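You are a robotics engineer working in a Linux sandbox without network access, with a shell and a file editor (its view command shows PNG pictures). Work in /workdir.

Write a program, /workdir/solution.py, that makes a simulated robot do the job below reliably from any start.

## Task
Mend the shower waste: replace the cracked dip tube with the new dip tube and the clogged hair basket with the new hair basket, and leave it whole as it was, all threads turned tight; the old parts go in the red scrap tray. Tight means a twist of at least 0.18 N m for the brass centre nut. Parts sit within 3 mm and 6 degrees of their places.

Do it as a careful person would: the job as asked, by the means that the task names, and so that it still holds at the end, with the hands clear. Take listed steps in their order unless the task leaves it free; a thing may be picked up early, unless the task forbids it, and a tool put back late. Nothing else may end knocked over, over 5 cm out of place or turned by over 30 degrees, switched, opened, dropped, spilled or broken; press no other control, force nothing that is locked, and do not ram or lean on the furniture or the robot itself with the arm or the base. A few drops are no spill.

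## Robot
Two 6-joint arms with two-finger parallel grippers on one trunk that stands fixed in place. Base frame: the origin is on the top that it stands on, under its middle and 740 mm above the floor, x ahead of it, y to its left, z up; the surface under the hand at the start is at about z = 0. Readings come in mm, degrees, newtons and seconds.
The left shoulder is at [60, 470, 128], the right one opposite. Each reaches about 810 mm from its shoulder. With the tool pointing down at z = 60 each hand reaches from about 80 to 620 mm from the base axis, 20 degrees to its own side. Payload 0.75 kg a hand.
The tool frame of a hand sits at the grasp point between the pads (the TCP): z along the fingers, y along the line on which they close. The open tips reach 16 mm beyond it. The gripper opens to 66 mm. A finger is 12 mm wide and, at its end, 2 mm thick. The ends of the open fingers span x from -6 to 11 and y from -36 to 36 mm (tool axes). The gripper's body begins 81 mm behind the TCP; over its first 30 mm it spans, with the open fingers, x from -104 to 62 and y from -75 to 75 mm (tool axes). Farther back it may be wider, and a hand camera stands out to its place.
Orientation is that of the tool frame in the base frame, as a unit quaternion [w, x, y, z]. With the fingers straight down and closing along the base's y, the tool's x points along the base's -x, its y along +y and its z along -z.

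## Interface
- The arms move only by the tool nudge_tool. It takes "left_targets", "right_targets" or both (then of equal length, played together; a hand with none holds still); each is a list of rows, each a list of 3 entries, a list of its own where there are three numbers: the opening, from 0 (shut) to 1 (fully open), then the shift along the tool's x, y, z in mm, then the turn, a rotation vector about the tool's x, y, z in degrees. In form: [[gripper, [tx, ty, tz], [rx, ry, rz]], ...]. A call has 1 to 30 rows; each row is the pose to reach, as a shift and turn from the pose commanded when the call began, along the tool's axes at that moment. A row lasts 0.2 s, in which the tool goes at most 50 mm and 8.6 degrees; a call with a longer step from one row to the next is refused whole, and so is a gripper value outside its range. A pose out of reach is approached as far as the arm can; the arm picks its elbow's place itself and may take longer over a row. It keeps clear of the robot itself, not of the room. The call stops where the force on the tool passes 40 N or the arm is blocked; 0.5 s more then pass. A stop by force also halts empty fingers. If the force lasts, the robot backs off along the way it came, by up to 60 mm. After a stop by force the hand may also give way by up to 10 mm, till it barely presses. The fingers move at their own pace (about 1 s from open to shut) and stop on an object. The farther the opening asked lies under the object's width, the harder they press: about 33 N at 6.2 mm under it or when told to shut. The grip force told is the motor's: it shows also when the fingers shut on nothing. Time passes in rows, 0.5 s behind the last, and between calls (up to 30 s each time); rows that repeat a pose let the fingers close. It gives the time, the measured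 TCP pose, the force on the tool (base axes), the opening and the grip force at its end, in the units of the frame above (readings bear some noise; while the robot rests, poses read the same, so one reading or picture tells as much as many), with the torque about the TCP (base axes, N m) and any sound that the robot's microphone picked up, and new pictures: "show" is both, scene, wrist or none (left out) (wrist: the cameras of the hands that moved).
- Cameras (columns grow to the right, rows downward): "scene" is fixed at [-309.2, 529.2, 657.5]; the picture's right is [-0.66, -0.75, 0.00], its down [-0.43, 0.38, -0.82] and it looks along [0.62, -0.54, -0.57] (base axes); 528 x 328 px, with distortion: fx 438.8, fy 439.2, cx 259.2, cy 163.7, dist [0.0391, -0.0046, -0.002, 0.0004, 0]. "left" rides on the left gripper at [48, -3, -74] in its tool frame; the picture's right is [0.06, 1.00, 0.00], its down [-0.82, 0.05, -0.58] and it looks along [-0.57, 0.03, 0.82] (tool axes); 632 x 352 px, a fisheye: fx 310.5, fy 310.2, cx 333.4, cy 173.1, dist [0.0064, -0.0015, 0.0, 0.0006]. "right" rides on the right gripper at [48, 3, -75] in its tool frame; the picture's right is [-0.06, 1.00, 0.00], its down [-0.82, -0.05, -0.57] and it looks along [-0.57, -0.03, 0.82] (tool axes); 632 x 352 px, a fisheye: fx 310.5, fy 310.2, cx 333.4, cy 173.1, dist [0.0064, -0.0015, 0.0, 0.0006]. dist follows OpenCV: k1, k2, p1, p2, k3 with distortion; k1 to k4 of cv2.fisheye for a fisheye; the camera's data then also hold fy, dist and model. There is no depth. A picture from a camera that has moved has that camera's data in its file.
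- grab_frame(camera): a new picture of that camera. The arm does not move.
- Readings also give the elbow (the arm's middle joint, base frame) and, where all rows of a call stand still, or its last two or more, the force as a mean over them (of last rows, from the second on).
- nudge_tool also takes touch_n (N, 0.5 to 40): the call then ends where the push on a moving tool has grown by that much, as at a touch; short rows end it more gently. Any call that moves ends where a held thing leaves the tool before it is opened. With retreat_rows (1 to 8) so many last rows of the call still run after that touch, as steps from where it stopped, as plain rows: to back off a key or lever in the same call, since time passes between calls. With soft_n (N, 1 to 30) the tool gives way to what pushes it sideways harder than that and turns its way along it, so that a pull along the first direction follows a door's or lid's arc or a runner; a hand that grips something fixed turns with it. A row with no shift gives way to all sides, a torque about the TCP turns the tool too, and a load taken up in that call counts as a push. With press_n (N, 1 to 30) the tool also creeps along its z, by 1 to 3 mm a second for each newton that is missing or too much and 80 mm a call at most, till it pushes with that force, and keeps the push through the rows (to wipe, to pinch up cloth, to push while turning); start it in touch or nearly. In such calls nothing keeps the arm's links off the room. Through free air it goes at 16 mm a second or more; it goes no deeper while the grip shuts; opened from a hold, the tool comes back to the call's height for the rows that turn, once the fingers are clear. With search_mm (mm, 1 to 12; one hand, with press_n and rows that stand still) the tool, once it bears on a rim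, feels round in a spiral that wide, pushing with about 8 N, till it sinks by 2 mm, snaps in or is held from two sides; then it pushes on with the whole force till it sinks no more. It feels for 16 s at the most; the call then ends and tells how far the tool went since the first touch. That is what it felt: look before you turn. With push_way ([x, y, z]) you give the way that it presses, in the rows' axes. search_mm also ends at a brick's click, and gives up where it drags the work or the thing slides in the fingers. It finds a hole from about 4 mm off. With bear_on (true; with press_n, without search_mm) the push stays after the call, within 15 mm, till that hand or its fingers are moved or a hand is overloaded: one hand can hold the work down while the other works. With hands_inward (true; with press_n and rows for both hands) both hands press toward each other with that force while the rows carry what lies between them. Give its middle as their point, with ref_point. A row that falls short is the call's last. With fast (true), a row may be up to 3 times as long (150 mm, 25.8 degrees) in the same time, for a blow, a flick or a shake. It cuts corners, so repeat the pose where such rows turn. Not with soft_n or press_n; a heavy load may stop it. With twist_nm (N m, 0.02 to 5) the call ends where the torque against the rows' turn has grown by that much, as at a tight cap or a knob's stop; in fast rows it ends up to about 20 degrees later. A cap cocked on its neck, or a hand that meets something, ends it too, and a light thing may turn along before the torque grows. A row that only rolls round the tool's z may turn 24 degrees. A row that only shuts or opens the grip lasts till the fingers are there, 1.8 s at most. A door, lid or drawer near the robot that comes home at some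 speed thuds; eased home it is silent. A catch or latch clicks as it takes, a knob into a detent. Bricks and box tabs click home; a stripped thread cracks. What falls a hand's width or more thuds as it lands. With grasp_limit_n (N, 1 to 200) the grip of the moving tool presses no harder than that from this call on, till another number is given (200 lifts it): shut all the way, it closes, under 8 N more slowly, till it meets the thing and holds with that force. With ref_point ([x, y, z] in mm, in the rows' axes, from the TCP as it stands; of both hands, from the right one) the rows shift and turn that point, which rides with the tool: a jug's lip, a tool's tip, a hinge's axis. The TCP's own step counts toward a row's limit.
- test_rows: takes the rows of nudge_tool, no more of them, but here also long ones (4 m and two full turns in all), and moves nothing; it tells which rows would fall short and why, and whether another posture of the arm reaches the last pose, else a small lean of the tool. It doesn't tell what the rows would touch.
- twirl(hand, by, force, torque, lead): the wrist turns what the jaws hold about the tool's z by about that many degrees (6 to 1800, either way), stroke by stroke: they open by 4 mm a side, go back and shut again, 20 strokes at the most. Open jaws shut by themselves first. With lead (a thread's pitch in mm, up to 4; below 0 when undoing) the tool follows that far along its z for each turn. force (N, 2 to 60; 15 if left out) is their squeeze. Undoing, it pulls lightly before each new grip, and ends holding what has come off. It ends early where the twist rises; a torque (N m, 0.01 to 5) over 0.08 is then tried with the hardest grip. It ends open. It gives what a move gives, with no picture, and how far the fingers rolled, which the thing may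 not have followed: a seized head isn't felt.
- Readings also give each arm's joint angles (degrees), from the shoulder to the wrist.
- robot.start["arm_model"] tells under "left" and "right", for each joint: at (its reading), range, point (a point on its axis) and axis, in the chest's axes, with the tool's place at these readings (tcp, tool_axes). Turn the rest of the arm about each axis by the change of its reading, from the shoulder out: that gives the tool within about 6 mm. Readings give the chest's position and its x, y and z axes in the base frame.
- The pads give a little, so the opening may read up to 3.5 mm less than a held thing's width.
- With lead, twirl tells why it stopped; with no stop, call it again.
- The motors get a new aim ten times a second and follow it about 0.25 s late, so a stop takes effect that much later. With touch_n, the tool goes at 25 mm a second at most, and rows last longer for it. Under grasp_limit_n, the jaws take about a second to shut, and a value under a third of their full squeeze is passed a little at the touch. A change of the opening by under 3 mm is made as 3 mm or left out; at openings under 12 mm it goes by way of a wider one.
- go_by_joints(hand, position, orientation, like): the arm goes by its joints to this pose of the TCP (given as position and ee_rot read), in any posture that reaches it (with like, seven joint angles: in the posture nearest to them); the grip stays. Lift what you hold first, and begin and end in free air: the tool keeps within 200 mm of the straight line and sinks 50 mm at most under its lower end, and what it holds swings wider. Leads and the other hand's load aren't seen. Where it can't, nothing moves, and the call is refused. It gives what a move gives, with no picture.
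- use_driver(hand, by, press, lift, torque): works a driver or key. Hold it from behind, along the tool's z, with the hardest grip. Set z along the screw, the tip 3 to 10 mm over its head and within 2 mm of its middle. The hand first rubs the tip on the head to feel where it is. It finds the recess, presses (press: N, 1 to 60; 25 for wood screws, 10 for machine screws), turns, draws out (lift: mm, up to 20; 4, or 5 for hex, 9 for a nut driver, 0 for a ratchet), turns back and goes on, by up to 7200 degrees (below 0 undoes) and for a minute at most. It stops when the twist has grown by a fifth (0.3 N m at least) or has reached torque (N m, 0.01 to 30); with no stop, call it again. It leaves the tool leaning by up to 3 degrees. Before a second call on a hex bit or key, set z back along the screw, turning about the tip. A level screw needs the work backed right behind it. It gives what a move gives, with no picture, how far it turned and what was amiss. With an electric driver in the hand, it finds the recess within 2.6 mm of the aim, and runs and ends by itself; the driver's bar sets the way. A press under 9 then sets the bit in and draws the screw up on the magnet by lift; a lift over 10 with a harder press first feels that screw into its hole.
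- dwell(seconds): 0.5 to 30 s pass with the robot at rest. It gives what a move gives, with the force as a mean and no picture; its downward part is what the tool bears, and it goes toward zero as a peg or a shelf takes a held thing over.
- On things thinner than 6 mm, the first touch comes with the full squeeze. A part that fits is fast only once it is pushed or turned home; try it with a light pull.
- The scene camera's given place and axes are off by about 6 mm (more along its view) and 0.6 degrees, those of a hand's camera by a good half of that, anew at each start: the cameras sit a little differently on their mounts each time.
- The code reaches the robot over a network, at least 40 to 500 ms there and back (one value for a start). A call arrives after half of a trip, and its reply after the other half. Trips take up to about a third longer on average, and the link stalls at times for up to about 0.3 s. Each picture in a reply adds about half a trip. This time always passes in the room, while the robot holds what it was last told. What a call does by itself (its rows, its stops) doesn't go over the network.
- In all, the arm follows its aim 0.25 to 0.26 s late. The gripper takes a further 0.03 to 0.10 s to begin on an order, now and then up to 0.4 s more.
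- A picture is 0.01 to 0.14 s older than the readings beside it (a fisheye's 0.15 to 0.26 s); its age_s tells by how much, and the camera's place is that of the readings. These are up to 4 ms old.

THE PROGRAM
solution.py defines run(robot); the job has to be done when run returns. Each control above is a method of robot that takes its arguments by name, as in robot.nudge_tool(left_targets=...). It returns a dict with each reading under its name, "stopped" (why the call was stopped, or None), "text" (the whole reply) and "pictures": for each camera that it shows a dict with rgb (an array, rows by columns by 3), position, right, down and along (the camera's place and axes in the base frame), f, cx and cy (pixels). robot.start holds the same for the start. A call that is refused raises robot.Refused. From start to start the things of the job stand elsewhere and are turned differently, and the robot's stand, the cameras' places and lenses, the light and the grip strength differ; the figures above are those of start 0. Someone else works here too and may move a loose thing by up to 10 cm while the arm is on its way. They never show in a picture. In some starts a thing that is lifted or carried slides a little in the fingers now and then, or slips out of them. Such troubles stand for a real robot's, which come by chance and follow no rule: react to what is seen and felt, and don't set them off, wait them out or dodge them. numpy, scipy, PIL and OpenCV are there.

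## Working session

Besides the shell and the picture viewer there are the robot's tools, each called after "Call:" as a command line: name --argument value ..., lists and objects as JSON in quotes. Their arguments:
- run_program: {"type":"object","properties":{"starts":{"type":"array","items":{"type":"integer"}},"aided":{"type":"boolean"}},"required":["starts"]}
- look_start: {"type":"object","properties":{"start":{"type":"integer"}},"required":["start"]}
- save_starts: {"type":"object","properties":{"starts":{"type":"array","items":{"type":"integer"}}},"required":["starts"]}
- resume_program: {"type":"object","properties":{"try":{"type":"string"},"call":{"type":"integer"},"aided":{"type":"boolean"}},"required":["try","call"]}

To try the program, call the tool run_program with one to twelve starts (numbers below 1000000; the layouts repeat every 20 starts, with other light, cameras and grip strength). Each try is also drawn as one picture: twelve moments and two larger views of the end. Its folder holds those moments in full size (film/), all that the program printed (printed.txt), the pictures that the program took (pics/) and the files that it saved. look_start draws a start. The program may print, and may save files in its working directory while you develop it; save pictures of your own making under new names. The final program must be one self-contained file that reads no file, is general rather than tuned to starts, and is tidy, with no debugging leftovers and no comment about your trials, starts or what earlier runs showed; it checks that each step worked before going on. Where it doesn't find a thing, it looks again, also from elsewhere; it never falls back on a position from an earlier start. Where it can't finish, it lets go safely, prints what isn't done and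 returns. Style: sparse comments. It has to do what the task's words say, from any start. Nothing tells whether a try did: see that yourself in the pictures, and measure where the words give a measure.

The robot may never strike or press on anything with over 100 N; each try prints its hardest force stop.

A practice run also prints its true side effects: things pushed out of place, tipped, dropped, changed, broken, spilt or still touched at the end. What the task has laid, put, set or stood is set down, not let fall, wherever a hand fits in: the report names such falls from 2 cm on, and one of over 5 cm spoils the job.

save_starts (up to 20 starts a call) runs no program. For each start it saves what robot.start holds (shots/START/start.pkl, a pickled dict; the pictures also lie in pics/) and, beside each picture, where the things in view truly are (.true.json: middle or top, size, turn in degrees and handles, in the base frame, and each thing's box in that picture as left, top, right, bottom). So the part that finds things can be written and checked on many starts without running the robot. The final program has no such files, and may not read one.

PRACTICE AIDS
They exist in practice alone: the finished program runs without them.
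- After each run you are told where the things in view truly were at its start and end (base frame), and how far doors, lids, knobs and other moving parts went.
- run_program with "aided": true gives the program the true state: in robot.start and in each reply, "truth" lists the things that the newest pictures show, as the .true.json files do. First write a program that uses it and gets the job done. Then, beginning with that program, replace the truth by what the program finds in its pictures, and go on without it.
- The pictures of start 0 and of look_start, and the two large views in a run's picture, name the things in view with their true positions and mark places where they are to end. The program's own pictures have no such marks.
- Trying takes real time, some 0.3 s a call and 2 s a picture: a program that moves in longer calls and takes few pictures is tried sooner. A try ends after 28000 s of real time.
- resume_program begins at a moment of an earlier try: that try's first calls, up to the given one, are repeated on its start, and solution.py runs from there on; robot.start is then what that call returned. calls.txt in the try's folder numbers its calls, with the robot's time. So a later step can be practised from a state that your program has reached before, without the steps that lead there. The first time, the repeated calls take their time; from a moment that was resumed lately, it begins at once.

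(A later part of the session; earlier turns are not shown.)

Call:
run_program --starts '[200,201,202,203,204,205,206,207,208,209,210,211]'

```text
start 200: the program ran to its end; ended at 794 s after 443 calls; force stops 0; side effects: none; picture: runs/047_start200/film.png
truly, at the start (base frame, mm): shower waste body middle [285.0, -32.0, 45.0], turned -95.0 degrees; new dip tube middle [269.0, 302.0, 28.0], turned -171.0 degrees; new hair basket middle [263.0, 166.0, 19.0], turned -88.0 degrees; chrome waste cover middle [275.0, -31.0, 90.0], turned -95.0 degrees; red scrap tray top [252.0, -283.0, 4.0], turned -108.0 degrees; shower waste leaflet middle [533.0, -52.0, 133.0], turned -90.0 degrees; red scrap tray middle [252.0, -283.0, 14.0], turned -108.0 degrees; waste spares tray middle [275.0, 235.0, 19.0], turned -90.0 degrees
truly, at the end (base frame, mm): shower waste body middle [284.0, -31.0, 45.0], turned -97.0 degrees; new dip tube middle [274.0, -30.0, 42.0], turned 157.0 degrees; new hair basket middle [274.0, -30.0, 60.0], turned -104.0 degrees; brass centre nut middle [274.0, -30.0, 82.0], turned -110.0 degrees; chrome waste cover middle [274.0, -30.0, 90.0], turned -95.0 degrees; cracked dip tube middle [296.0, -293.0, 28.0], turned -124.0 degrees; clogged hair basket middle [205.0, -265.0, 19.0], turned -163.0 degrees; red scrap tray top [252.0, -283.0, 4.0], turned -108.0 degrees; red scrap tray middle [252.0, -283.0, 14.0], turned -108.0 degrees; waste spares tray middle [275.0, 235.0, 19.0], turned -90.0 degrees; thread tape reel middle [412.0, 557.0, 23.0], turned -90.0 degrees; thread tape reel middle [410.0, 560.0, 8.0], turned -90.0 degrees; tap grease tub middle [430.0, -560.0, 20.0], turned -110.0 degrees

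start 201: the program ran to its end; ended at 745 s after 432 calls; force stops 0; side effects: none; picture: runs/047_start201/film.png
truly, at the start (base frame, mm): shower waste body middle [204.0, -27.0, 45.0], turned -76.0 degrees; new dip tube middle [316.0, 295.0, 28.0], turned 53.0 degrees; new hair basket middle [199.0, 262.0, 19.0], turned -167.0 degrees; chrome waste cover middle [194.0, -29.0, 90.0], turned -76.0 degrees; red scrap tray top [285.0, -242.0, 4.0], turned -91.0 degrees; shower waste leaflet middle [527.0, -18.0, 133.0], turned -88.0 degrees; waste spares tray middle [275.0, 235.0, 19.0], turned -90.0 degrees; red scrap tray middle [285.0, -242.0, 14.0], turned -91.0 degrees
truly, at the end (base frame, mm): shower waste body middle [204.0, -23.0, 45.0], turned -78.0 degrees; new dip tube middle [194.0, -25.0, 42.0], turned 11.0 degrees; new hair basket middle [193.0, -25.0, 60.0], turned 176.0 degrees; chrome waste cover middle [194.0, -25.0, 90.0], turned -78.0 degrees; cracked dip tube middle [335.0, -240.0, 28.0], turned -110.0 degrees; clogged hair basket middle [231.0, -242.0, 19.0], turned -98.0 degrees; red scrap tray top [285.0, -242.0, 4.0], turned -91.0 degrees; waste spares tray middle [275.0, 235.0, 19.0], turned -90.0 degrees; red scrap tray middle [285.0, -242.0, 14.0], turned -91.0 degrees; thread tape reel middle [412.0, 557.0, 23.0], turned -90.0 degrees; thread tape reel middle [410.0, 560.0, 8.0], turned -90.0 degrees; tap grease tub middle [430.0, -560.0, 20.0], turned -110.0 degrees

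start 202: the program ran to its end; ended at 849 s after 471 calls; force stops 0; side effects: none; picture: runs/047_start202/film.png
truly, at the start (base frame, mm): shower waste body middle [354.0, -116.0, 45.0], turned -70.0 degrees; new dip tube middle [362.0, 187.0, 29.0], turned -21.0 degrees; new hair basket middle [250.0, 154.0, 19.0], turned -1.0 degrees; chrome waste cover middle [344.0, -120.0, 90.0], turned -70.0 degrees; red scrap tray top [288.0, -349.0, 4.0], turned -87.0 degrees; red scrap tray middle [288.0, -349.0, 14.0], turned -87.0 degrees; waste spares tray middle [302.0, 144.0, 19.0], turned -88.0 degrees; shower waste leaflet middle [570.0, -100.0, 133.0], turned -90.0 degrees; tap grease tub middle [480.0, -660.0, 20.0], turned -110.0 degrees
truly, at the end (base frame, mm): shower waste body middle [355.0, -116.0, 45.0], turned -70.0 degrees; new dip tube middle [345.0, -119.0, 42.0], turned -42.0 degrees; new hair basket middle [346.0, -119.0, 60.0], turned -7.0 degrees; chrome waste cover middle [345.0, -120.0, 90.0], turned -72.0 degrees; cracked dip tube middle [341.0, -335.0, 28.0], turned -97.0 degrees; clogged hair basket middle [244.0, -345.0, 19.0], turned -89.0 degrees; red scrap tray top [288.0, -349.0, 4.0], turned -87.0 degrees; red scrap tray middle [288.0, -349.0, 14.0], turned -87.0 degrees; waste spares tray middle [302.0, 144.0, 19.0], turned -88.0 degrees; thread tape reel middle [462.0, 457.0, 23.0], turned -90.0 degrees; thread tape reel middle [460.0, 460.0, 8.0], turned -90.0 degrees

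start 203: the program ran to its end; ended at 929 s after 449 calls; force stops 0; side effects: none; picture: runs/047_start203/film.png
truly, at the start (base frame, mm): shower waste body middle [335.0, 52.0, 45.0], turned -131.0 degrees; new dip tube middle [387.0, 342.0, 29.0], turned 110.0 degrees; new hair basket middle [250.0, 266.0, 21.0], turned -90.0 degrees; chrome waste cover middle [327.0, 59.0, 90.0], turned -131.0 degrees; clogged hair basket middle [327.0, 59.0, 60.0], turned -131.0 degrees; red scrap tray top [283.0, -230.0, 4.0], turned -113.0 degrees; waste spares tray middle [320.0, 306.0, 19.0], turned -90.0 degrees; red scrap tray middle [283.0, -230.0, 14.0], turned -113.0 degrees; shower waste leaflet middle [576.0, 117.0, 133.0], turned -91.0 degrees; thread tape reel middle [462.0, 607.0, 23.0], turned -90.0 degrees; thread tape reel middle [460.0, 610.0, 8.0], turned -90.0 degrees
truly, at the end (base frame, mm): shower waste body middle [332.0, 55.0, 45.0], turned -131.0 degrees; new dip tube middle [324.0, 63.0, 42.0], turned 75.0 degrees; new hair basket middle [324.0, 63.0, 60.0], turned -103.0 degrees; chrome waste cover middle [324.0, 62.0, 90.0], turned -130.0 degrees; cracked dip tube middle [337.0, -251.0, 28.0], turned -155.0 degrees; clogged hair basket middle [243.0, -202.0, 19.0], turned -138.0 degrees; red scrap tray top [283.0, -230.0, 4.0], turned -113.0 degrees; red scrap tray middle [283.0, -230.0, 14.0], turned -113.0 degrees; waste spares tray middle [320.0, 306.0, 19.0], turned -90.0 degrees; tap grease tub middle [480.0, -510.0, 20.0], turned -110.0 degrees

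start 204: the program ran to its end; ended at 1008 s after 464 calls; force stops 0; side effects: none; picture: runs/047_start204/film.png
truly, at the start (base frame, mm): shower waste body middle [349.0, -59.0, 45.0], turned -76.0 degrees; new dip tube middle [347.0, 194.0, 30.0], turned -93.0 degrees; new hair basket middle [257.0, 218.0, 20.0], turned 9.0 degrees; chrome waste cover middle [339.0, -62.0, 90.0], turned -76.0 degrees; clogged hair basket middle [339.0, -62.0, 60.0], turned -76.0 degrees; red scrap tray top [275.0, -305.0, 4.0], turned -76.0 degrees; red scrap tray middle [275.0, -305.0, 14.0], turned -76.0 degrees; waste spares tray middle [303.0, 216.0, 19.0], turned -93.0 degrees; shower waste leaflet middle [579.0, -43.0, 133.0], turned -88.0 degrees
truly, at the end (base frame, mm): shower waste body middle [351.0, -59.0, 45.0], turned -75.0 degrees; new dip tube middle [341.0, -62.0, 42.0], turned -108.0 degrees; new hair basket middle [342.0, -62.0, 60.0], turned -2.0 degrees; brass centre nut middle [341.0, -62.0, 82.0], turned -93.0 degrees; chrome waste cover middle [341.0, -62.0, 90.0], turned -74.0 degrees; cracked dip tube middle [316.0, -280.0, 28.0], turned -96.0 degrees; clogged hair basket middle [232.0, -309.0, 19.0], turned -89.0 degrees; red scrap tray top [275.0, -305.0, 4.0], turned -76.0 degrees; red scrap tray middle [275.0, -305.0, 14.0], turned -76.0 degrees; waste spares tray middle [303.0, 216.0, 19.0], turned -93.0 degrees

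start 205: the program ran to its end; ended at 848 s after 405 calls; force stops 0; side effects: none; picture: runs/047_start205/film.png
truly, at the start (base frame, mm): shower waste body middle [158.0, -14.0, 45.0], turned -94.0 degrees; new dip tube middle [266.0, 227.0, 30.0], turned -90.0 degrees; new hair basket middle [151.0, 206.0, 21.0], turned -90.0 degrees; chrome waste cover middle [148.0, -13.0, 90.0], turned -94.0 degrees; red scrap tray top [183.0, -255.0, 4.0], turned -99.0 degrees; shower waste leaflet middle [483.0, 43.0, 133.0], turned -90.0 degrees; waste spares tray middle [221.0, 247.0, 19.0], turned -90.0 degrees; red scrap tray middle [183.0, -255.0, 14.0], turned -99.0 degrees
truly, at the end (base frame, mm): shower waste body middle [158.0, -15.0, 45.0], turned -95.0 degrees; new dip tube middle [148.0, -14.0, 42.0], turned -121.0 degrees; new hair basket middle [148.0, -13.0, 60.0], turned -100.0 degrees; brass centre nut middle [148.0, -14.0, 82.0], turned -98.0 degrees; chrome waste cover middle [148.0, -14.0, 90.0], turned -93.0 degrees; cracked dip tube middle [220.0, -251.0, 28.0], turned -123.0 degrees; clogged hair basket middle [135.0, -239.0, 19.0], turned -103.0 degrees; red scrap tray top [183.0, -255.0, 4.0], turned -99.0 degrees; red scrap tray middle [183.0, -255.0, 14.0], turned -99.0 degrees; waste spares tray middle [221.0, 247.0, 19.0], turned -90.0 degrees; thread tape reel middle [362.0, 557.0, 23.0], turned -90.0 degrees; thread tape reel middle [360.0, 560.0, 8.0], turned -90.0 degrees; tap grease tub middle [380.0, -560.0, 20.0], turned -110.0 degrees

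start 206: the program ran to its end; ended at 829 s after 420 calls; force stops 0; side effects: none; picture: runs/047_start206/film.png
truly, at the start (base frame, mm): shower waste body middle [328.0, 40.0, 45.0], turned -62.0 degrees; new dip tube middle [370.0, 265.0, 30.0], turned -90.0 degrees; new hair basket middle [255.0, 245.0, 21.0], turned -90.0 degrees; chrome waste cover middle [319.0, 36.0, 90.0], turned -62.0 degrees; red scrap tray top [252.0, -227.0, 4.0], turned -66.0 degrees; waste spares tray middle [325.0, 285.0, 19.0], turned -90.0 degrees; red scrap tray middle [252.0, -227.0, 14.0], turned -66.0 degrees; shower waste leaflet middle [587.0, 45.0, 133.0], turned -90.0 degrees
truly, at the end (base frame, mm): shower waste body middle [327.0, 41.0, 45.0], turned -62.0 degrees; new dip tube middle [318.0, 37.0, 42.0], turned -116.0 degrees; new hair basket middle [318.0, 37.0, 60.0], turned -102.0 degrees; chrome waste cover middle [318.0, 36.0, 90.0], turned -62.0 degrees; cracked dip tube middle [291.0, -196.0, 28.0], turned -76.0 degrees; clogged hair basket middle [201.0, -241.0, 19.0], turned -68.0 degrees; red scrap tray top [252.0, -227.0, 4.0], turned -66.0 degrees; red scrap tray middle [252.0, -227.0, 14.0], turned -66.0 degrees; waste spares tray middle [325.0, 285.0, 19.0], turned -90.0 degrees; tap grease tub middle [480.0, -510.0, 20.0], turned -110.0 degrees

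start 207: the program ran to its end; ended at 822 s after 430 calls; force stops 0; side effects: none; picture: runs/047_start207/film.png
truly, at the start (base frame, mm): shower waste body middle [275.0, -14.0, 45.0], turned -49.0 degrees; new dip tube middle [317.0, 215.0, 30.0], turned -91.0 degrees; new hair basket middle [199.0, 250.0, 19.0], turned -39.0 degrees; chrome waste cover middle [268.0, -20.0, 90.0], turned -49.0 degrees; red scrap tray top [252.0, -265.0, 4.0], turned -92.0 degrees; shower waste leaflet middle [522.0, -66.0, 133.0], turned -89.0 degrees; waste spares tray middle [272.0, 235.0, 19.0], turned -91.0 degrees; red scrap tray middle [252.0, -265.0, 14.0], turned -92.0 degrees
truly, at the end (base frame, mm): shower waste body middle [273.0, -17.0, 45.0], turned -47.0 degrees; new dip tube middle [265.0, -24.0, 42.0], turned -113.0 degrees; new hair basket middle [265.0, -24.0, 60.0], turned -50.0 degrees; brass centre nut middle [265.0, -24.0, 82.0], turned -66.0 degrees; chrome waste cover middle [265.0, -24.0, 90.0], turned -49.0 degrees; cracked dip tube middle [305.0, -259.0, 28.0], turned -72.0 degrees; clogged hair basket middle [201.0, -265.0, 19.0], turned -58.0 degrees; red scrap tray top [252.0, -265.0, 4.0], turned -92.0 degrees; red scrap tray middle [252.0, -265.0, 14.0], turned -92.0 degrees; waste spares tray middle [272.0, 235.0, 19.0], turned -91.0 degrees; thread tape reel middle [412.0, 557.0, 23.0], turned -90.0 degrees; thread tape reel middle [410.0, 560.0, 8.0], turned -90.0 degrees; tap grease tub middle [430.0, -560.0, 20.0], turned -110.0 degrees

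start 208: the program ran to its end; ended at 760 s after 433 calls; force stops 0; side effects: none; picture: runs/047_start208/film.png
truly, at the start (base frame, mm): shower waste body middle [295.0, -52.0, 45.0], turned -59.0 degrees; new dip tube middle [256.0, 255.0, 28.0], turned 85.0 degrees; new hair basket middle [267.0, 127.0, 19.0], turned 37.0 degrees; chrome waste cover middle [286.0, -57.0, 90.0], turned -59.0 degrees; red scrap tray top [278.0, -327.0, 4.0], turned -68.0 degrees; waste spares tray middle [255.0, 191.0, 19.0], turned -82.0 degrees; red scrap tray middle [278.0, -327.0, 14.0], turned -68.0 degrees; shower waste leaflet middle [573.0, -72.0, 133.0], turned -88.0 degrees
truly, at the end (base frame, mm): shower waste body middle [298.0, -49.0, 45.0], turned -60.0 degrees; new dip tube middle [289.0, -55.0, 42.0], turned 67.0 degrees; new hair basket middle [289.0, -54.0, 60.0], turned 59.0 degrees; brass centre nut middle [289.0, -54.0, 82.0], turned -76.0 degrees; chrome waste cover middle [289.0, -54.0, 90.0], turned -59.0 degrees; cracked dip tube middle [314.0, -263.0, 28.0], turned -82.0 degrees; clogged hair basket middle [241.0, -336.0, 19.0], turned -86.0 degrees; red scrap tray top [278.0, -327.0, 4.0], turned -68.0 degrees; red scrap tray middle [278.0, -327.0, 14.0], turned -68.0 degrees; waste spares tray middle [255.0, 191.0, 19.0], turned -82.0 degrees; thread tape reel middle [462.0, 507.0, 23.0], turned -90.0 degrees

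start 209: the program ran to its end; ended at 770 s after 447 calls; force stops 0; side effects: none; picture: runs/047_start209/film.png
truly, at the start (base frame, mm): shower waste body middle [304.0, -12.0, 45.0], turned -91.0 degrees; new dip tube middle [371.0, 251.0, 28.0], turned 75.0 degrees; new hair basket middle [255.0, 145.0, 21.0], turned -90.0 degrees; chrome waste cover middle [294.0, -12.0, 90.0], turned -91.0 degrees; red scrap tray top [307.0, -261.0, 4.0], turned -75.0 degrees; red scrap tray middle [307.0, -261.0, 14.0], turned -75.0 degrees; waste spares tray middle [325.0, 185.0, 19.0], turned -90.0 degrees; shower waste leaflet middle [575.0, -72.0, 133.0], turned -90.0 degrees; thread tape reel middle [462.0, 507.0, 23.0], turned -90.0 degrees
truly, at the end (base frame, mm): shower waste body middle [301.0, -15.0, 45.0], turned -91.0 degrees; new dip tube middle [291.0, -15.0, 42.0], turned 41.0 degrees; new hair basket middle [291.0, -15.0, 60.0], turned -97.0 degrees; brass centre nut middle [291.0, -15.0, 82.0], turned -90.0 degrees; chrome waste cover middle [291.0, -15.0, 90.0], turned -89.0 degrees; cracked dip tube middle [365.0, -232.0, 28.0], turned -115.0 degrees; clogged hair basket middle [264.0, -263.0, 19.0], turned -110.0 degrees; red scrap tray top [307.0, -260.0, 4.0], turned -75.0 degrees; red scrap tray middle [307.0, -260.0, 14.0], turned -75.0 degrees; waste spares tray middle [325.0, 185.0, 19.0], turned -90.0 degrees; thread tape reel middle [462.0, 507.0, 23.0], turned -90.0 degrees; thread tape reel middle [460.0, 510.0, 8.0], turned -90.0 degrees

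start 210: the program ran to its end; ended at 806 s after 408 calls; force stops 0; side effects: none; picture: runs/047_start210/film.png
truly, at the start (base frame, mm): shower waste body middle [222.0, -59.0, 45.0], turned -61.0 degrees; new dip tube middle [357.0, 193.0, 30.0], turned -86.0 degrees; new hair basket middle [255.0, 245.0, 19.0], turned -103.0 degrees; chrome waste cover middle [213.0, -64.0, 90.0], turned -61.0 degrees; red scrap tray top [323.0, -310.0, 4.0], turned -79.0 degrees; waste spares tray middle [311.0, 210.0, 19.0], turned -86.0 degrees; red scrap tray middle [323.0, -310.0, 14.0], turned -79.0 degrees; shower waste leaflet middle [578.0, -60.0, 133.0], turned -89.0 degrees
truly, at the end (base frame, mm): shower waste body middle [225.0, -57.0, 45.0], turned -61.0 degrees; new dip tube middle [215.0, -62.0, 42.0], turned -121.0 degrees; new hair basket middle [215.0, -62.0, 60.0], turned -128.0 degrees; brass centre nut middle [216.0, -62.0, 82.0], turned -44.0 degrees; chrome waste cover middle [216.0, -62.0, 90.0], turned -61.0 degrees; cracked dip tube middle [381.0, -287.0, 28.0], turned -106.0 degrees; clogged hair basket middle [282.0, -315.0, 19.0], turned -100.0 degrees; red scrap tray top [323.0, -310.0, 4.0], turned -79.0 degrees; red scrap tray middle [323.0, -310.0, 14.0], turned -79.0 degrees; waste spares tray middle [311.0, 210.0, 19.0], turned -86.0 degrees; thread tape reel middle [462.0, 507.0, 23.0], turned -90.0 degrees; thread tape reel middle [460.0, 510.0, 8.0], turned -90.0 degrees

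start 211: the program ran to its end; ended at 744 s after 435 calls; force stops 0; side effects: none; picture: runs/047_start211/film.png
truly, at the start (base frame, mm): shower waste body middle [252.0, -57.0, 45.0], turned -78.0 degrees; new dip tube middle [345.0, 211.0, 29.0], turned 2.0 degrees; new hair basket middle [281.0, 117.0, 19.0], turned 164.0 degrees; chrome waste cover middle [242.0, -59.0, 90.0], turned -78.0 degrees; red scrap tray top [311.0, -333.0, 4.0], turned -109.0 degrees; waste spares tray middle [291.0, 168.0, 19.0], turned -96.0 degrees; red scrap tray middle [311.0, -333.0, 14.0], turned -109.0 degrees; shower waste leaflet middle [570.0, 50.0, 133.0], turned -92.0 degrees
truly, at the end (base frame, mm): shower waste body middle [255.0, -54.0, 45.0], turned -79.0 degrees; new dip tube middle [245.0, -56.0, 42.0], turned -28.0 degrees; new hair basket middle [245.0, -56.0, 60.0], turned 105.0 degrees; brass centre nut middle [245.0, -56.0, 82.0], turned -101.0 degrees; chrome waste cover middle [245.0, -56.0, 90.0], turned -79.0 degrees; cracked dip tube middle [364.0, -347.0, 28.0], turned -122.0 degrees; clogged hair basket middle [265.0, -319.0, 19.0], turned -110.0 degrees; red scrap tray top [311.0, -333.0, 4.0], turned -109.0 degrees; red scrap tray middle [311.0, -333.0, 14.0], turned -109.0 degrees; waste spares tray middle [291.0, 168.0, 19.0], turned -96.0 degrees; thread tape reel middle [462.0, 507.0, 23.0], turned -90.0 degrees; thread tape reel middle [460.0, 510.0, 8.0], turned -90.0 degrees
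```

```bash
cd /workdir && for d in runs/047_*; do echo "$d: $(cat $d/printed.txt | tr '\n' '|')"; done; cat dev/lastpics.py; python3 dev/lastpics.py runs/047_; cmp solution.py old/final_047.py && echo same
```

```text
runs/047_start200: 
runs/047_start201: 
runs/047_start202: 
runs/047_start203: 
runs/047_start204: 
runs/047_start205: 
runs/047_start206: 
runs/047_start207: 
runs/047_start208: 
runs/047_start209: 
runs/047_start210: 
runs/047_start211: 
# usage: lastpics.py prefix : the wrist picture of each try in which brass shows last and largest
import sys,glob,cv2,numpy as np
tiles=[]
for d in sorted(glob.glob(sys.argv[1]+'*')):
    fs=sorted(f for f in glob.glob(d+'/pics/*.png') if 'scene' not in f)
    def brass(f):
        im=cv2.imread(f); h=cv2.cvtColor(im,cv2.COLOR_BGR2HSV)[150:300,270:400]
        return ((h[...,0]>14)&(h[...,0]<30)&(h[...,1]>110)&(h[...,2]>90)).sum()
    c=[f for f in fs[-18:] if brass(f)>500]
    f=c[-1] if c else fs[-1]
    im=cv2.imread(f)[60:352,170:490].copy()
    cv2.putText(im,d[-8:]+' '+f.split('/')[-1][:3]+'/'+fs[-1].split('/')[-1][:3],(4,16),0,0.55,(0,255,255),1); tiles.append(im)
while len(tiles)%4: tiles.append(0*tiles[0])
cv2.imwrite('/tmp/m.png',np.vstack([np.hstack(tiles[i:i+4]) for i in range(0,len(tiles),4)]))
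same
```

View /tmp/m.png

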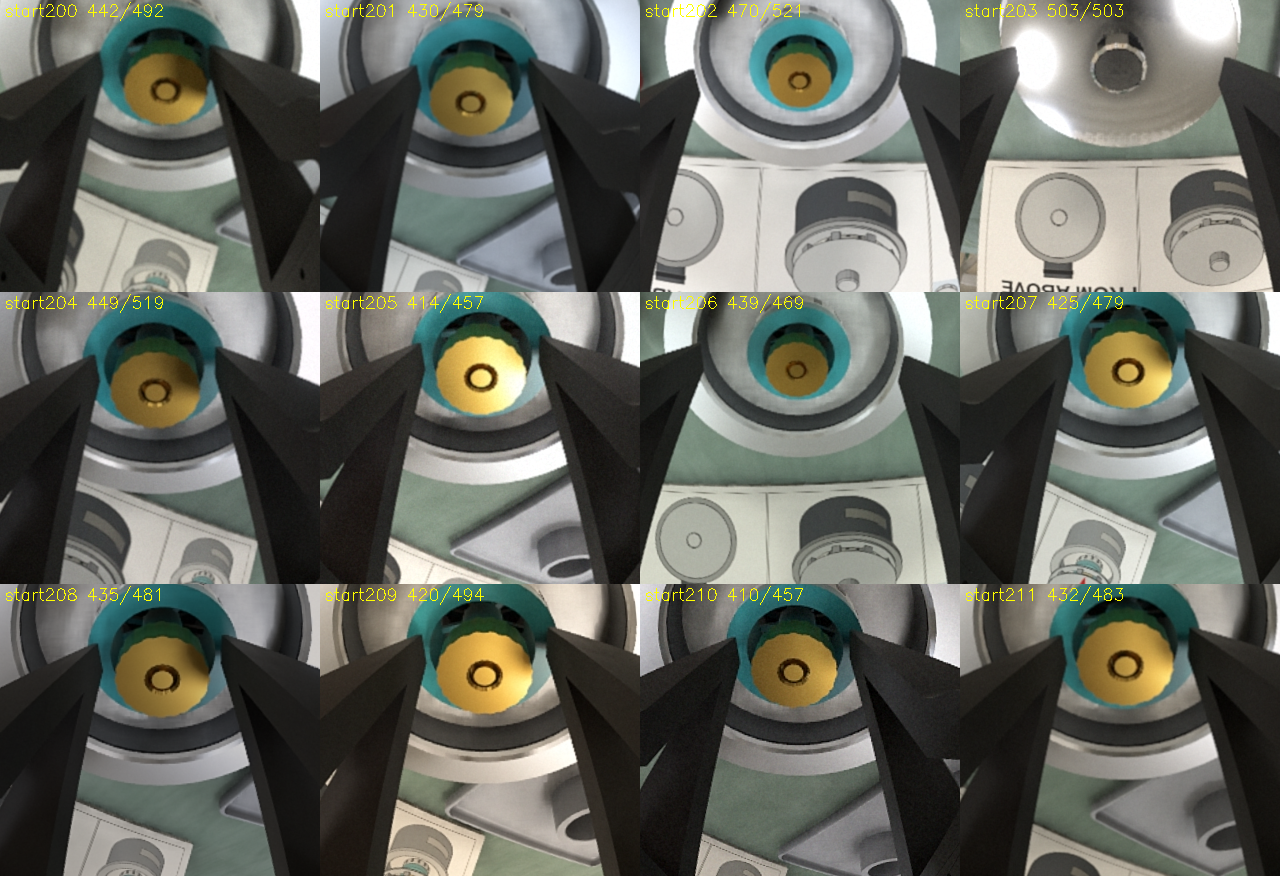

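View /workdir/runs/047_start203/film.png

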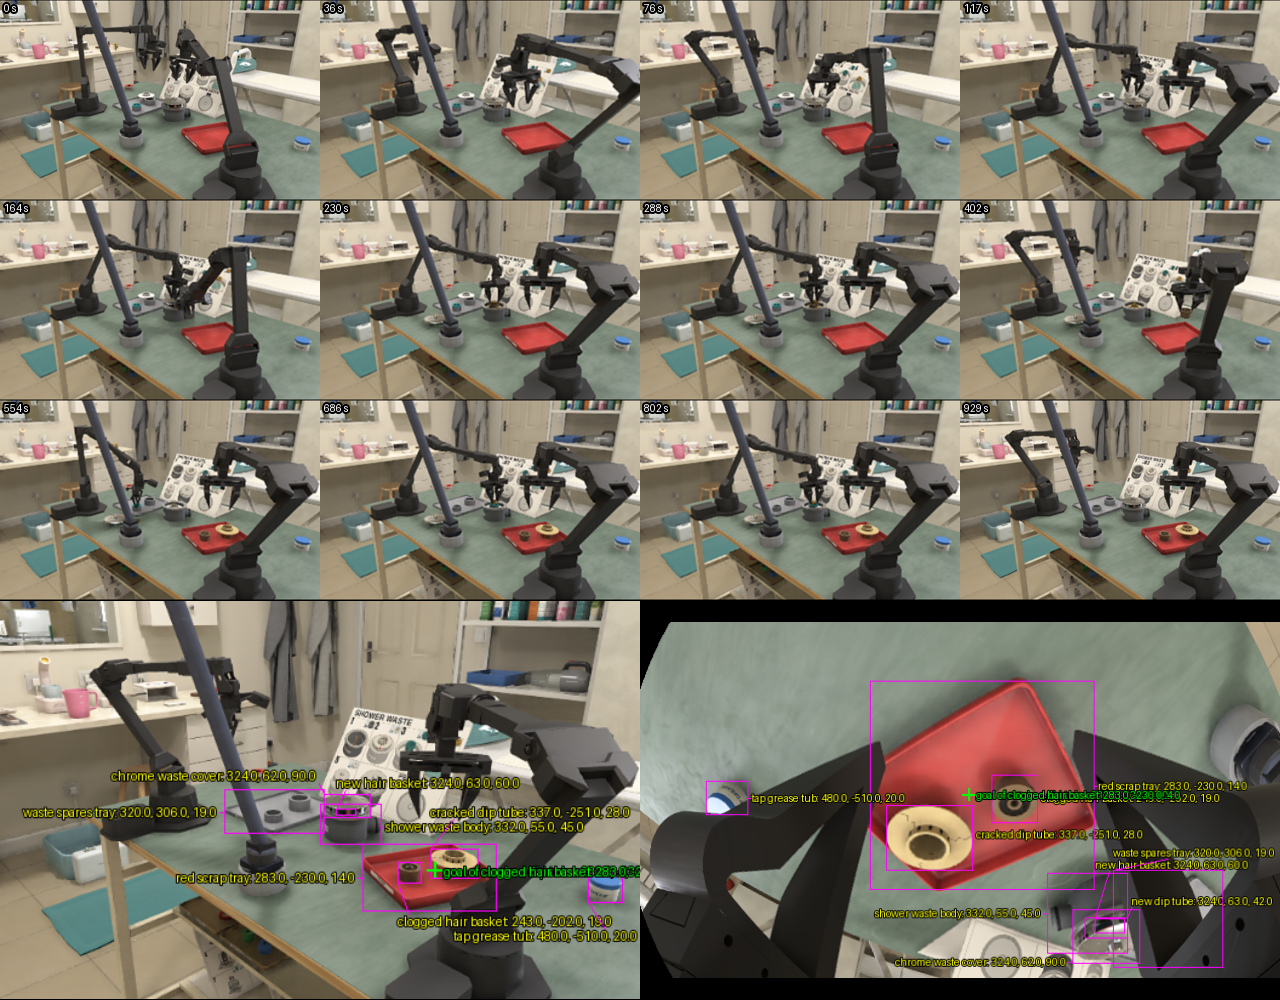

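```bash
cd /workdir && python3 - <<'E'
import glob,cv2,numpy as np
fs=sorted(f for f in glob.glob('runs/047_start203/pics/*.png') if 'scene' not in f)
t=[]
for f in fs[-24:-8]:
    im=cv2.imread(f)[60:352,170:490].copy(); cv2.putText(im,f.split('/')[-1],(4,16),0,0.55,(0,255,255),1); t.append(im)
cv2.imwrite('/tmp/m.png',np.vstack([np.hstack(t[i:i+4]) for i in range(0,16,4)]))
E
tail -75 runs/047_start203/calls.txt | cut -c1-170
```

```text
375 792.7 s nudge_tool
376 794.0 s nudge_tool
377 797.3 s nudge_tool
378 798.4 s nudge_tool
379 800.3 s nudge_tool
380 801.9 s nudge_tool
381 803.4 s nudge_tool
382 805.0 s nudge_tool
383 806.4 s nudge_tool
384 815.8 s nudge_tool
385 817.2 s nudge_tool
386 820.5 s nudge_tool
387 821.6 s nudge_tool
388 823.6 s nudge_tool
389 824.9 s nudge_tool
390 826.3 s nudge_tool
391 831.4 s nudge_tool
392 832.6 s nudge_tool
393 834.6 s nudge_tool
394 835.7 s nudge_tool
395 837.6 s nudge_tool
396 839.1 s nudge_tool
397 840.6 s nudge_tool
398 841.9 s nudge_tool
399 843.1 s nudge_tool
400 844.2 s nudge_tool
401 845.5 s nudge_tool
402 846.6 s nudge_tool
403 847.7 s nudge_tool
404 848.8 s nudge_tool
405 850.0 s nudge_tool
406 851.1 s nudge_tool
407 852.4 s nudge_tool
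408 853.5 s nudge_tool
409 854.6 s nudge_tool
410 855.7 s nudge_tool
411 856.8 s nudge_tool
412 857.9 s nudge_tool
413 859.3 s nudge_tool
414 860.6 s nudge_tool
415 862.4 s nudge_tool
416 863.8 s nudge_tool
417 867.0 s nudge_tool
418 868.1 s nudge_tool
419 872.6 s nudge_tool
420 874.5 s nudge_tool
421 875.6 s nudge_tool
422 878.4 s nudge_tool
423 880.0 s nudge_tool
424 882.6 s nudge_tool
425 884.1 s nudge_tool
426 885.3 s nudge_tool
427 887.0 s nudge_tool
428 888.6 s nudge_tool
429 890.3 s nudge_tool
430 892.2 s nudge_tool
431 895.7 s nudge_tool
432 896.9 s nudge_tool
433 900.6 s nudge_tool
434 902.8 s nudge_tool
435 903.9 s nudge_tool
436 905.8 s nudge_tool
437 907.3 s nudge_tool
438 908.8 s nudge_tool
439 909.9 s nudge_tool
440 911.8 s nudge_tool
441 913.3 s nudge_tool
442 914.9 s nudge_tool
443 916.4 s nudge_tool
444 917.8 s nudge_tool
445 919.1 s nudge_tool
446 920.9 s nudge_tool
447 922.4 s nudge_tool
448 923.5 s nudge_tool
449 928.4 s nudge_tool
```

View /tmp/m.png

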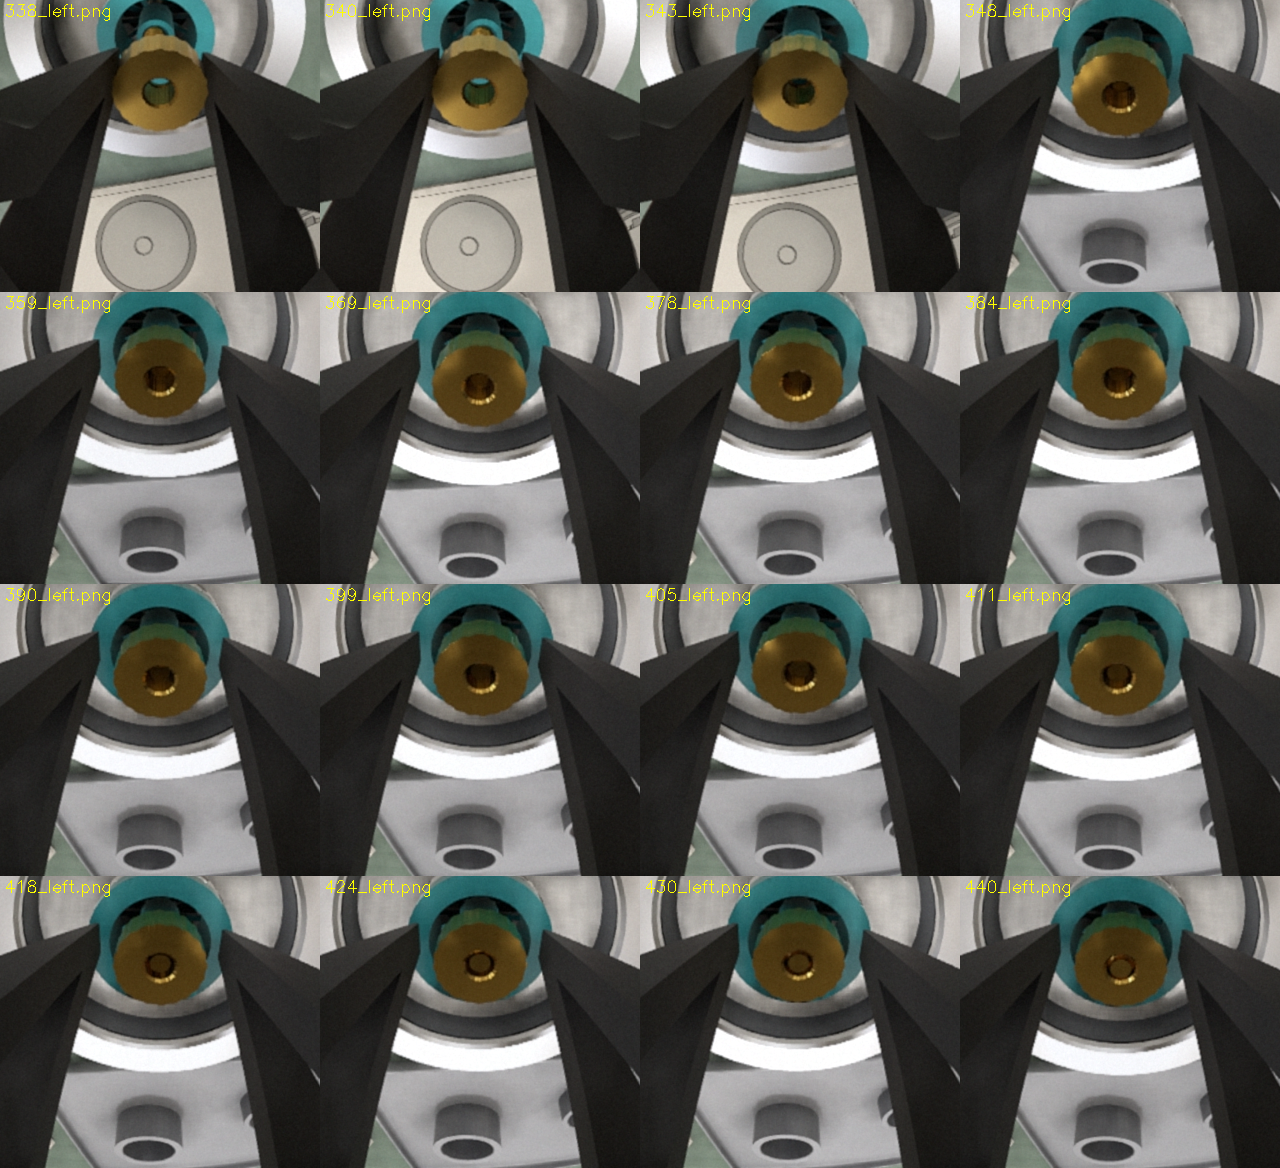

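```bash
cd /workdir && for d in runs/03[5-9]_* runs/04[0-7]_*; do n=$(grep -c 'got away' $d/printed.txt 2>/dev/null); s=$(grep -ci 'SLIP' $d/printed.txt $d/dev.txt 2>/dev/null | awk -F: '{s+=$2} END{print s}'); a=$(grep -c 'Again' $d/printed.txt); echo -n "$(basename $d):$n/$s/$a "; done | fold -w 220; echo; cat dev/slip.py; cat dev/mk.sh dev/b.sh; cat dev/log.py
```

```text
035_start0:0/0/0 035_start1:0/0/0 035_start2:0/0/0 035_start3:0/0/0 035_start4:0/0/0 035_start5:0/0/0 035_start6:0/0/0 035_start7:0/0/0 036_start4:0/0/0 037_start0:0/0/0 037_start10:0/0/0 037_start2:0/0/0 037_start3:0/0/
0 037_start4:0/0/1 037_start5:0/0/0 037_start8:0/0/6 037_start9:0/0/0 038_start1:0/0/0 038_start11:0/0/0 038_start12:1/0/1 038_start13:0/0/0 038_start14:0/0/0 038_start15:1/0/1 038_start16:0/0/0 038_start17:0/0/0 038_sta
rt18:2/0/2 038_start6:0/0/0 038_start7:0/0/0 038_start8:0/0/0 039_start20:7/8/14 039_start21:9/11/9 039_start23:5/5/10 039_start24:10/11/11 039_start25:4/7/6 039_start27:8/8/11 039_start29:10/11/10 039_start30:5/8/5 040_
start19:0/0/0 040_start22:0/0/0 040_start26:0/0/0 040_start28:1/0/2 041_start0:1/1/6 041_start1:4/4/10 041_start10:3/3/3 041_start11:1/1/6 041_start14:7/6/7 041_start17:1/1/6 041_start2:1/1/6 041_start3:1/1/6 041_start4:
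1/1/6 041_start5:1/1/6 041_start7:3/2/3 041_start9:1/1/6 042_start0:1/0/6 042_start1:1/0/6 042_start10:2/0/2 042_start11:2/0/3 042_start14:3/0/3 042_start17:1/0/6 042_start2:3/0/3 042_start3:2/0/2 042_start4:2/0/2 042_st
art5:2/0/2 042_start7:1/0/6 042_start9:3/0/3 043_start100:0/0/0 043_start101:0/0/0 043_start102:0/0/0 043_start103:0/0/0 043_start104:0/0/0 043_start105:0/0/0 043_start106:0/0/0 043_start107:0/0/0 043_start108:0/0/0 043_
start109:0/0/0 043_start110:0/0/0 043_start111:0/0/0 044_start112:0/0/0 044_start113:0/0/0 044_start114:0/0/0 044_start115:0/0/0 044_start116:0/0/0 044_start117:0/0/0 044_start118:0/0/0 044_start119:0/0/0 044_start2340:0
/0/0 044_start40368:0/0/0 044_start5782:0/0/0 044_start9125:0/0/0 045_start31:0/0/0 045_start32:0/0/0 045_start33:0/0/0 045_start34:0/0/0 045_start35:0/0/0 045_start36:0/0/0 045_start37:0/0/0 045_start38:0/0/0 045_start3
9:0/0/0 045_start45:1/0/1 045_start47:0/0/0 045_start9125:0/0/0 046_start60:2/3/2 046_start61:4/4/4 046_start62:2/2/3 046_start63:2/2/2 046_start64:3/3/8 046_start65:4/4/9 046_start66:4/4/4 046_start68:2/2/2 046_start69:
5/5/8 046_start72:5/4/5 046_start75:4/4/10 046_start78:5/5/5 047_start200:0/0/0 047_start201:0/0/0 047_start202:0/0/0 047_start203:0/0/0 047_start204:0/0/0 047_start205:0/0/0 047_start206:0/0/0 047_start207:0/0/0 047_sta
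rt208:0/0/0 047_start209:0/0/0 047_start210:0/0/0 047_start211:0/0/0 

# forced slips
import random as _rnd
_SLIP = dict(n={}, due=None, rng=None, per=1, p=1.0, mean=5.0)
_take = Job.take
def _taken(self, arm, part, *a, **k):
    r = _take(self, arm, part, *a, **k)
    arm_slip(arm, part)
    return r
def arm_slip(arm, part):
    if _SLIP['rng'] is None: _SLIP['rng'] = _rnd.Random(int(abs(arm.position[0]) * 1000))
    n = _SLIP['n'].get(part.name, 0)
    _SLIP['due'] = None
    if n < _SLIP['per'] and _SLIP['rng'].random() < _SLIP['p']:
        _SLIP.update(due=min(14, _SLIP['rng'].expovariate(1 / _SLIP['mean'])), z=arm.position[2] + (30 if part.name == 'cover' else 15), t=None)
Job.take = _taken
_lift_out = Job.lift_out
def _lifted(self, arm, part):
    if part is self.nut: arm_slip(arm, part)
    return _lift_out(self, arm, part)
Job.lift_out = _lifted
_send2 = Arm.send
def _slipping(self, aims, **k):
    S = _SLIP
    if self.load and S['due'] is not None:
        if S['t'] is None and self.position[2] > S['z']: S['t'] = self.reply['time_s']
        if S['t'] is not None:
            row = int((S['t'] + S['due'] - self.reply['time_s']) / 0.2)
            if row < len(aims) - 1 and self.load not in _JOB[0].stack:
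                row = max(row, 0); S['due'] = None
                S['n'][self.load.name] = S['n'].get(self.load.name, 0) + 1
                aims = aims[:row + 4]
                p, a = aims[0]
                rows = [[0.0 if i < row else min(1, (self.load.width + 12) / 66), ((q - p) @ a).tolist(), turn_of(a.T @ b).tolist()] for i, (q, b) in enumerate(aims[1:])]
                self.read(self.robot.nudge_tool(**{self.name + '_targets': (rows + rows[-1:] * 2)[:30]}))
                print('  SLIP', self.load.name, self.held().foot)
                self.move.__func__(self, self.position + 25 * UP) if False else None
                self.reply['stopped'] = 'slip'; self.forced = True
                return self.reply
    return _send2(self, aims, **k)
Arm.send = _slipping
_move = Arm.move
def _moved(self, *a, **k):
    load = self.load
    self.forced = False
    r = _move(self, *a, **k)
    if self.forced and self.load:
        self.load = None; load.pose = self.held()
        raise Lost(self, load)
    return r
Arm.move = _moved
_rest = Arm.rest
def _rested(self, *a, **k):
    if getattr(self, 'forced', False) and self.load: self.grip = min(1, (self.load.width + 12) / 66)
    return _rest(self, *a, **k)
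Arm.rest = _rested
_JOB = [None]
_init = Job.__init__
def _inited(self, robot):
    _init(self, robot); _JOB[0] = self
Job.__init__ = _inited
def true_of(arm, part):
    return next((t for t in arm.reply.get('truth', []) if 'centre' in t and t['name'] == TRUE[part.name]), None)
#!/bin/bash
# usage: dev/mk.sh file...  -> solution.py from src parts a..c plus the given files
cd /workdir; cat src/a_head.py src/b_vision.py src/c_arm.py "$@" > solution.py; python3 -m py_compile solution.py
#!/bin/bash
# dev build: dev/b.sh ["python line to append"]
cd /workdir; echo "$1" > /tmp/extra.py; dev/mk.sh src/d_job.py dev/log.py /tmp/extra.py


import pickle as _pk, time as _tm
np.set_printoptions(precision=1, suppress=True, linewidth=200)
_LOG = []
_OUT = open('dev.txt', 'w'); _print = print
def print(*a, **k):
    _print(*a, **k, file=_OUT, flush=True)
    if a and str(a[0]).startswith(('Again', 'Stopped')): _print('t%.0f' % _LAST[0]['time_s'], *a)
_look = Arm.look
def _logged(self):
    v = _look(self)
    d = self.reply
    _LOG.append(dict(t=d['time_s'], hand=self.name, picture=d['pictures'][self.name], eye=v.eye, axes=v.axes, free=np.packbits(v.free), position=self.position, tool=self.axes, width=self.width, truth=d.get('truth'), fits=[]))
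    v.entry = _LOG[-1]
    return v
Arm.look = _logged
_fit = View.fit
def _fitted(self, shape, prior, *a, **k):
    p = _fit(self, shape, prior, *a, **k)
    if hasattr(self, 'entry'): self.entry['fits'].append((shape.edges, shape.solids, p.foot, p.axis, p.score, p.seen, prior.foot, self.eye, self.axes))
    return p
View.fit = _fitted
def dump():
    _pk.dump(_LOG, open('log.pkl', 'wb'))
def tr(arm, *names):
    for t in arm.reply.get('truth', []):
        if 'centre' in t and any(n in t['name'] for n in names): print('     T', t['name'], t['centre'], 'yaw', t['yaw'], 'tilt', t['tilt'], t['foot_top_z'])
def say(arm, tag=''):
    d = arm.reply
    x = [l for l in d['text'].split('\n') if not l.startswith(('time_s', 'left_', 'right_', 'chest', 'left joints', 'right joints', 'truth'))]
    print(f"{d['time_s']:.0f} {arm.name[0]} {tag}", arm.position, 'F', d[arm.name + '_force'], 'Tz', d[arm.name + '_wrist_torque'][2], 'w', arm.width, d['stopped'] or '', *x)
def save(job, name):
    def plain(x):
        if isinstance(x, Pose): return ('Pose', x.foot, x.axis)
        if isinstance(x, (Thing, Arm)): return ('ref', next(k for k, v in vars(job).items() if v is x))
        if isinstance(x, list): return [plain(y) for y in x]
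        return x
    st = {k: plain(getattr(job, k)) for k in ('stack', 'tray', 'room', 'worker', 'helper', 'filled')}
    for k, v in vars(job).items():
        if isinstance(v, Thing): st[k + '.pose'] = plain(v.pose)
    for k in ('left', 'right'):
        for a in ('offsets', 'eye', 'gaze', 'lead', 'grip', 'load', 'hold'): st[k + '.' + a] = plain(getattr(getattr(job, k), a))
    _pk.dump((st, job.left.robot.start['arm_model']), open(name, 'wb'))
    print('[%s call %d]' % (name, _CALLS[0]))
def load(robot, path):
    st, model = _pk.load(open(path, 'rb'))
    global camera_mount
    camera_mount = lambda *a: (None, None)
    robot.start.setdefault('pictures', {}).update(left=None, right=None)
    robot.start['arm_model'] = model
    job = Job(robot)
    def rich(x):
        if isinstance(x, tuple) and isinstance(x[0], str): return Pose(*x[1:]) if x[0] == 'Pose' else getattr(job, x[1])
        return [rich(y) for y in x] if isinstance(x, list) else x
    for k, v in st.items():
        o, _, a = k.rpartition('.'); setattr(getattr(job, o) if o else job, a, rich(v))
    for a in job.arms: a.read(robot.start)
    job.restack(job.stack)
    return job
_CALLS = [-2]
_read = Arm.read
_LAST = [None]
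def _counted(self, reply):
    if reply is not _LAST[0] and reply['time_s'] > 0 and reply is not getattr(self, 'reply', None):
        _CALLS[0] = max(_CALLS[0], 0) + 1
        x = [l for l in reply['text'].split('\n') if not l.startswith(('time_s', 'left_', 'right_', 'chest', 'left joints', 'right joints', 'truth', 'stops so far')) and l.strip()]
        if x: print('  !', _CALLS[0], reply['time_s'], self.name, ' | '.join(x)[:200])
    _LAST[0] = reply
    return _read(self, reply)
Arm.read = _counted
def _trace(cls, name):
    f = getattr(cls, name)
    def g(self, *a, **k):
        tag = ' '.join(getattr(x, 'name', '') for x in a if hasattr(x, 'name'))
        print('%d t%.0f %s %s' % (_CALLS[0], _LAST[0]['time_s'], name, tag))
        return f(self, *a, **k)
    setattr(cls, name, g)
for _n in 'search examine pick_up locate take park insert hold_down open_cover undo_nut scrap fit_spare do_up_nut close_cover leave'.split():
    if hasattr(Job, _n): _trace(Job, _n)
_MOVES = []
_send = Arm.send
def _sent(self, aims, **k):
    q0 = self.joints
    r = _send(self, aims, **k)
    _MOVES.append((self.name, r['time_s'], q0, self.solve(*aims[-1], self.joints - self.offsets) + self.offsets, self.joints, self.position))
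    return r
Arm.send = _sent
_dump = dump
def dump():
    _dump(); _pk.dump(_MOVES, open('moves.pkl', 'wb'))

_RESUME = None
_steps = Job.steps
def _saving(self):
    def wrap(k, f):
        def g():
            if k and not (_RESUME and k == _RESUME[1]): save(self, 's%d.pkl' % k)
            try: return f()
            finally: dump()
        return g
    return [(n, wrap(k, f)) for k, (n, f) in enumerate(_steps(self))][_RESUME[1] if _RESUME else 0:_STOP]
Job.steps = _saving
_STOP = None
def resume(path, k):
    global _RESUME, Job
    _RESUME = path, k
    real = Job
    def fake(robot):
        global Job
        Job = real
        return load(robot, '/workdir/runs/%s/s%d.pkl' % (path, k))
    Job = fake

_leave = Job.leave
def _left(self):
    try: _leave(self)
    finally: dump()
Job.leave = _left
TRUE = {'cover': 'chrome waste cover', 'nut': 'brass centre nut', 'clogged basket': 'clogged hair basket', 'cracked tube': 'cracked dip tube', 'new tube': 'new dip tube', 'new basket': 'new hair basket'}
```

```bash
cd /workdir && echo "_SLIP.update(per=1,p=0.5)" >/tmp/extra.py; dev/mk.sh src/d_job.py dev/log.py dev/slip.py /tmp/extra.py; wc -l solution.py
```

```text
1615 solution.py
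```

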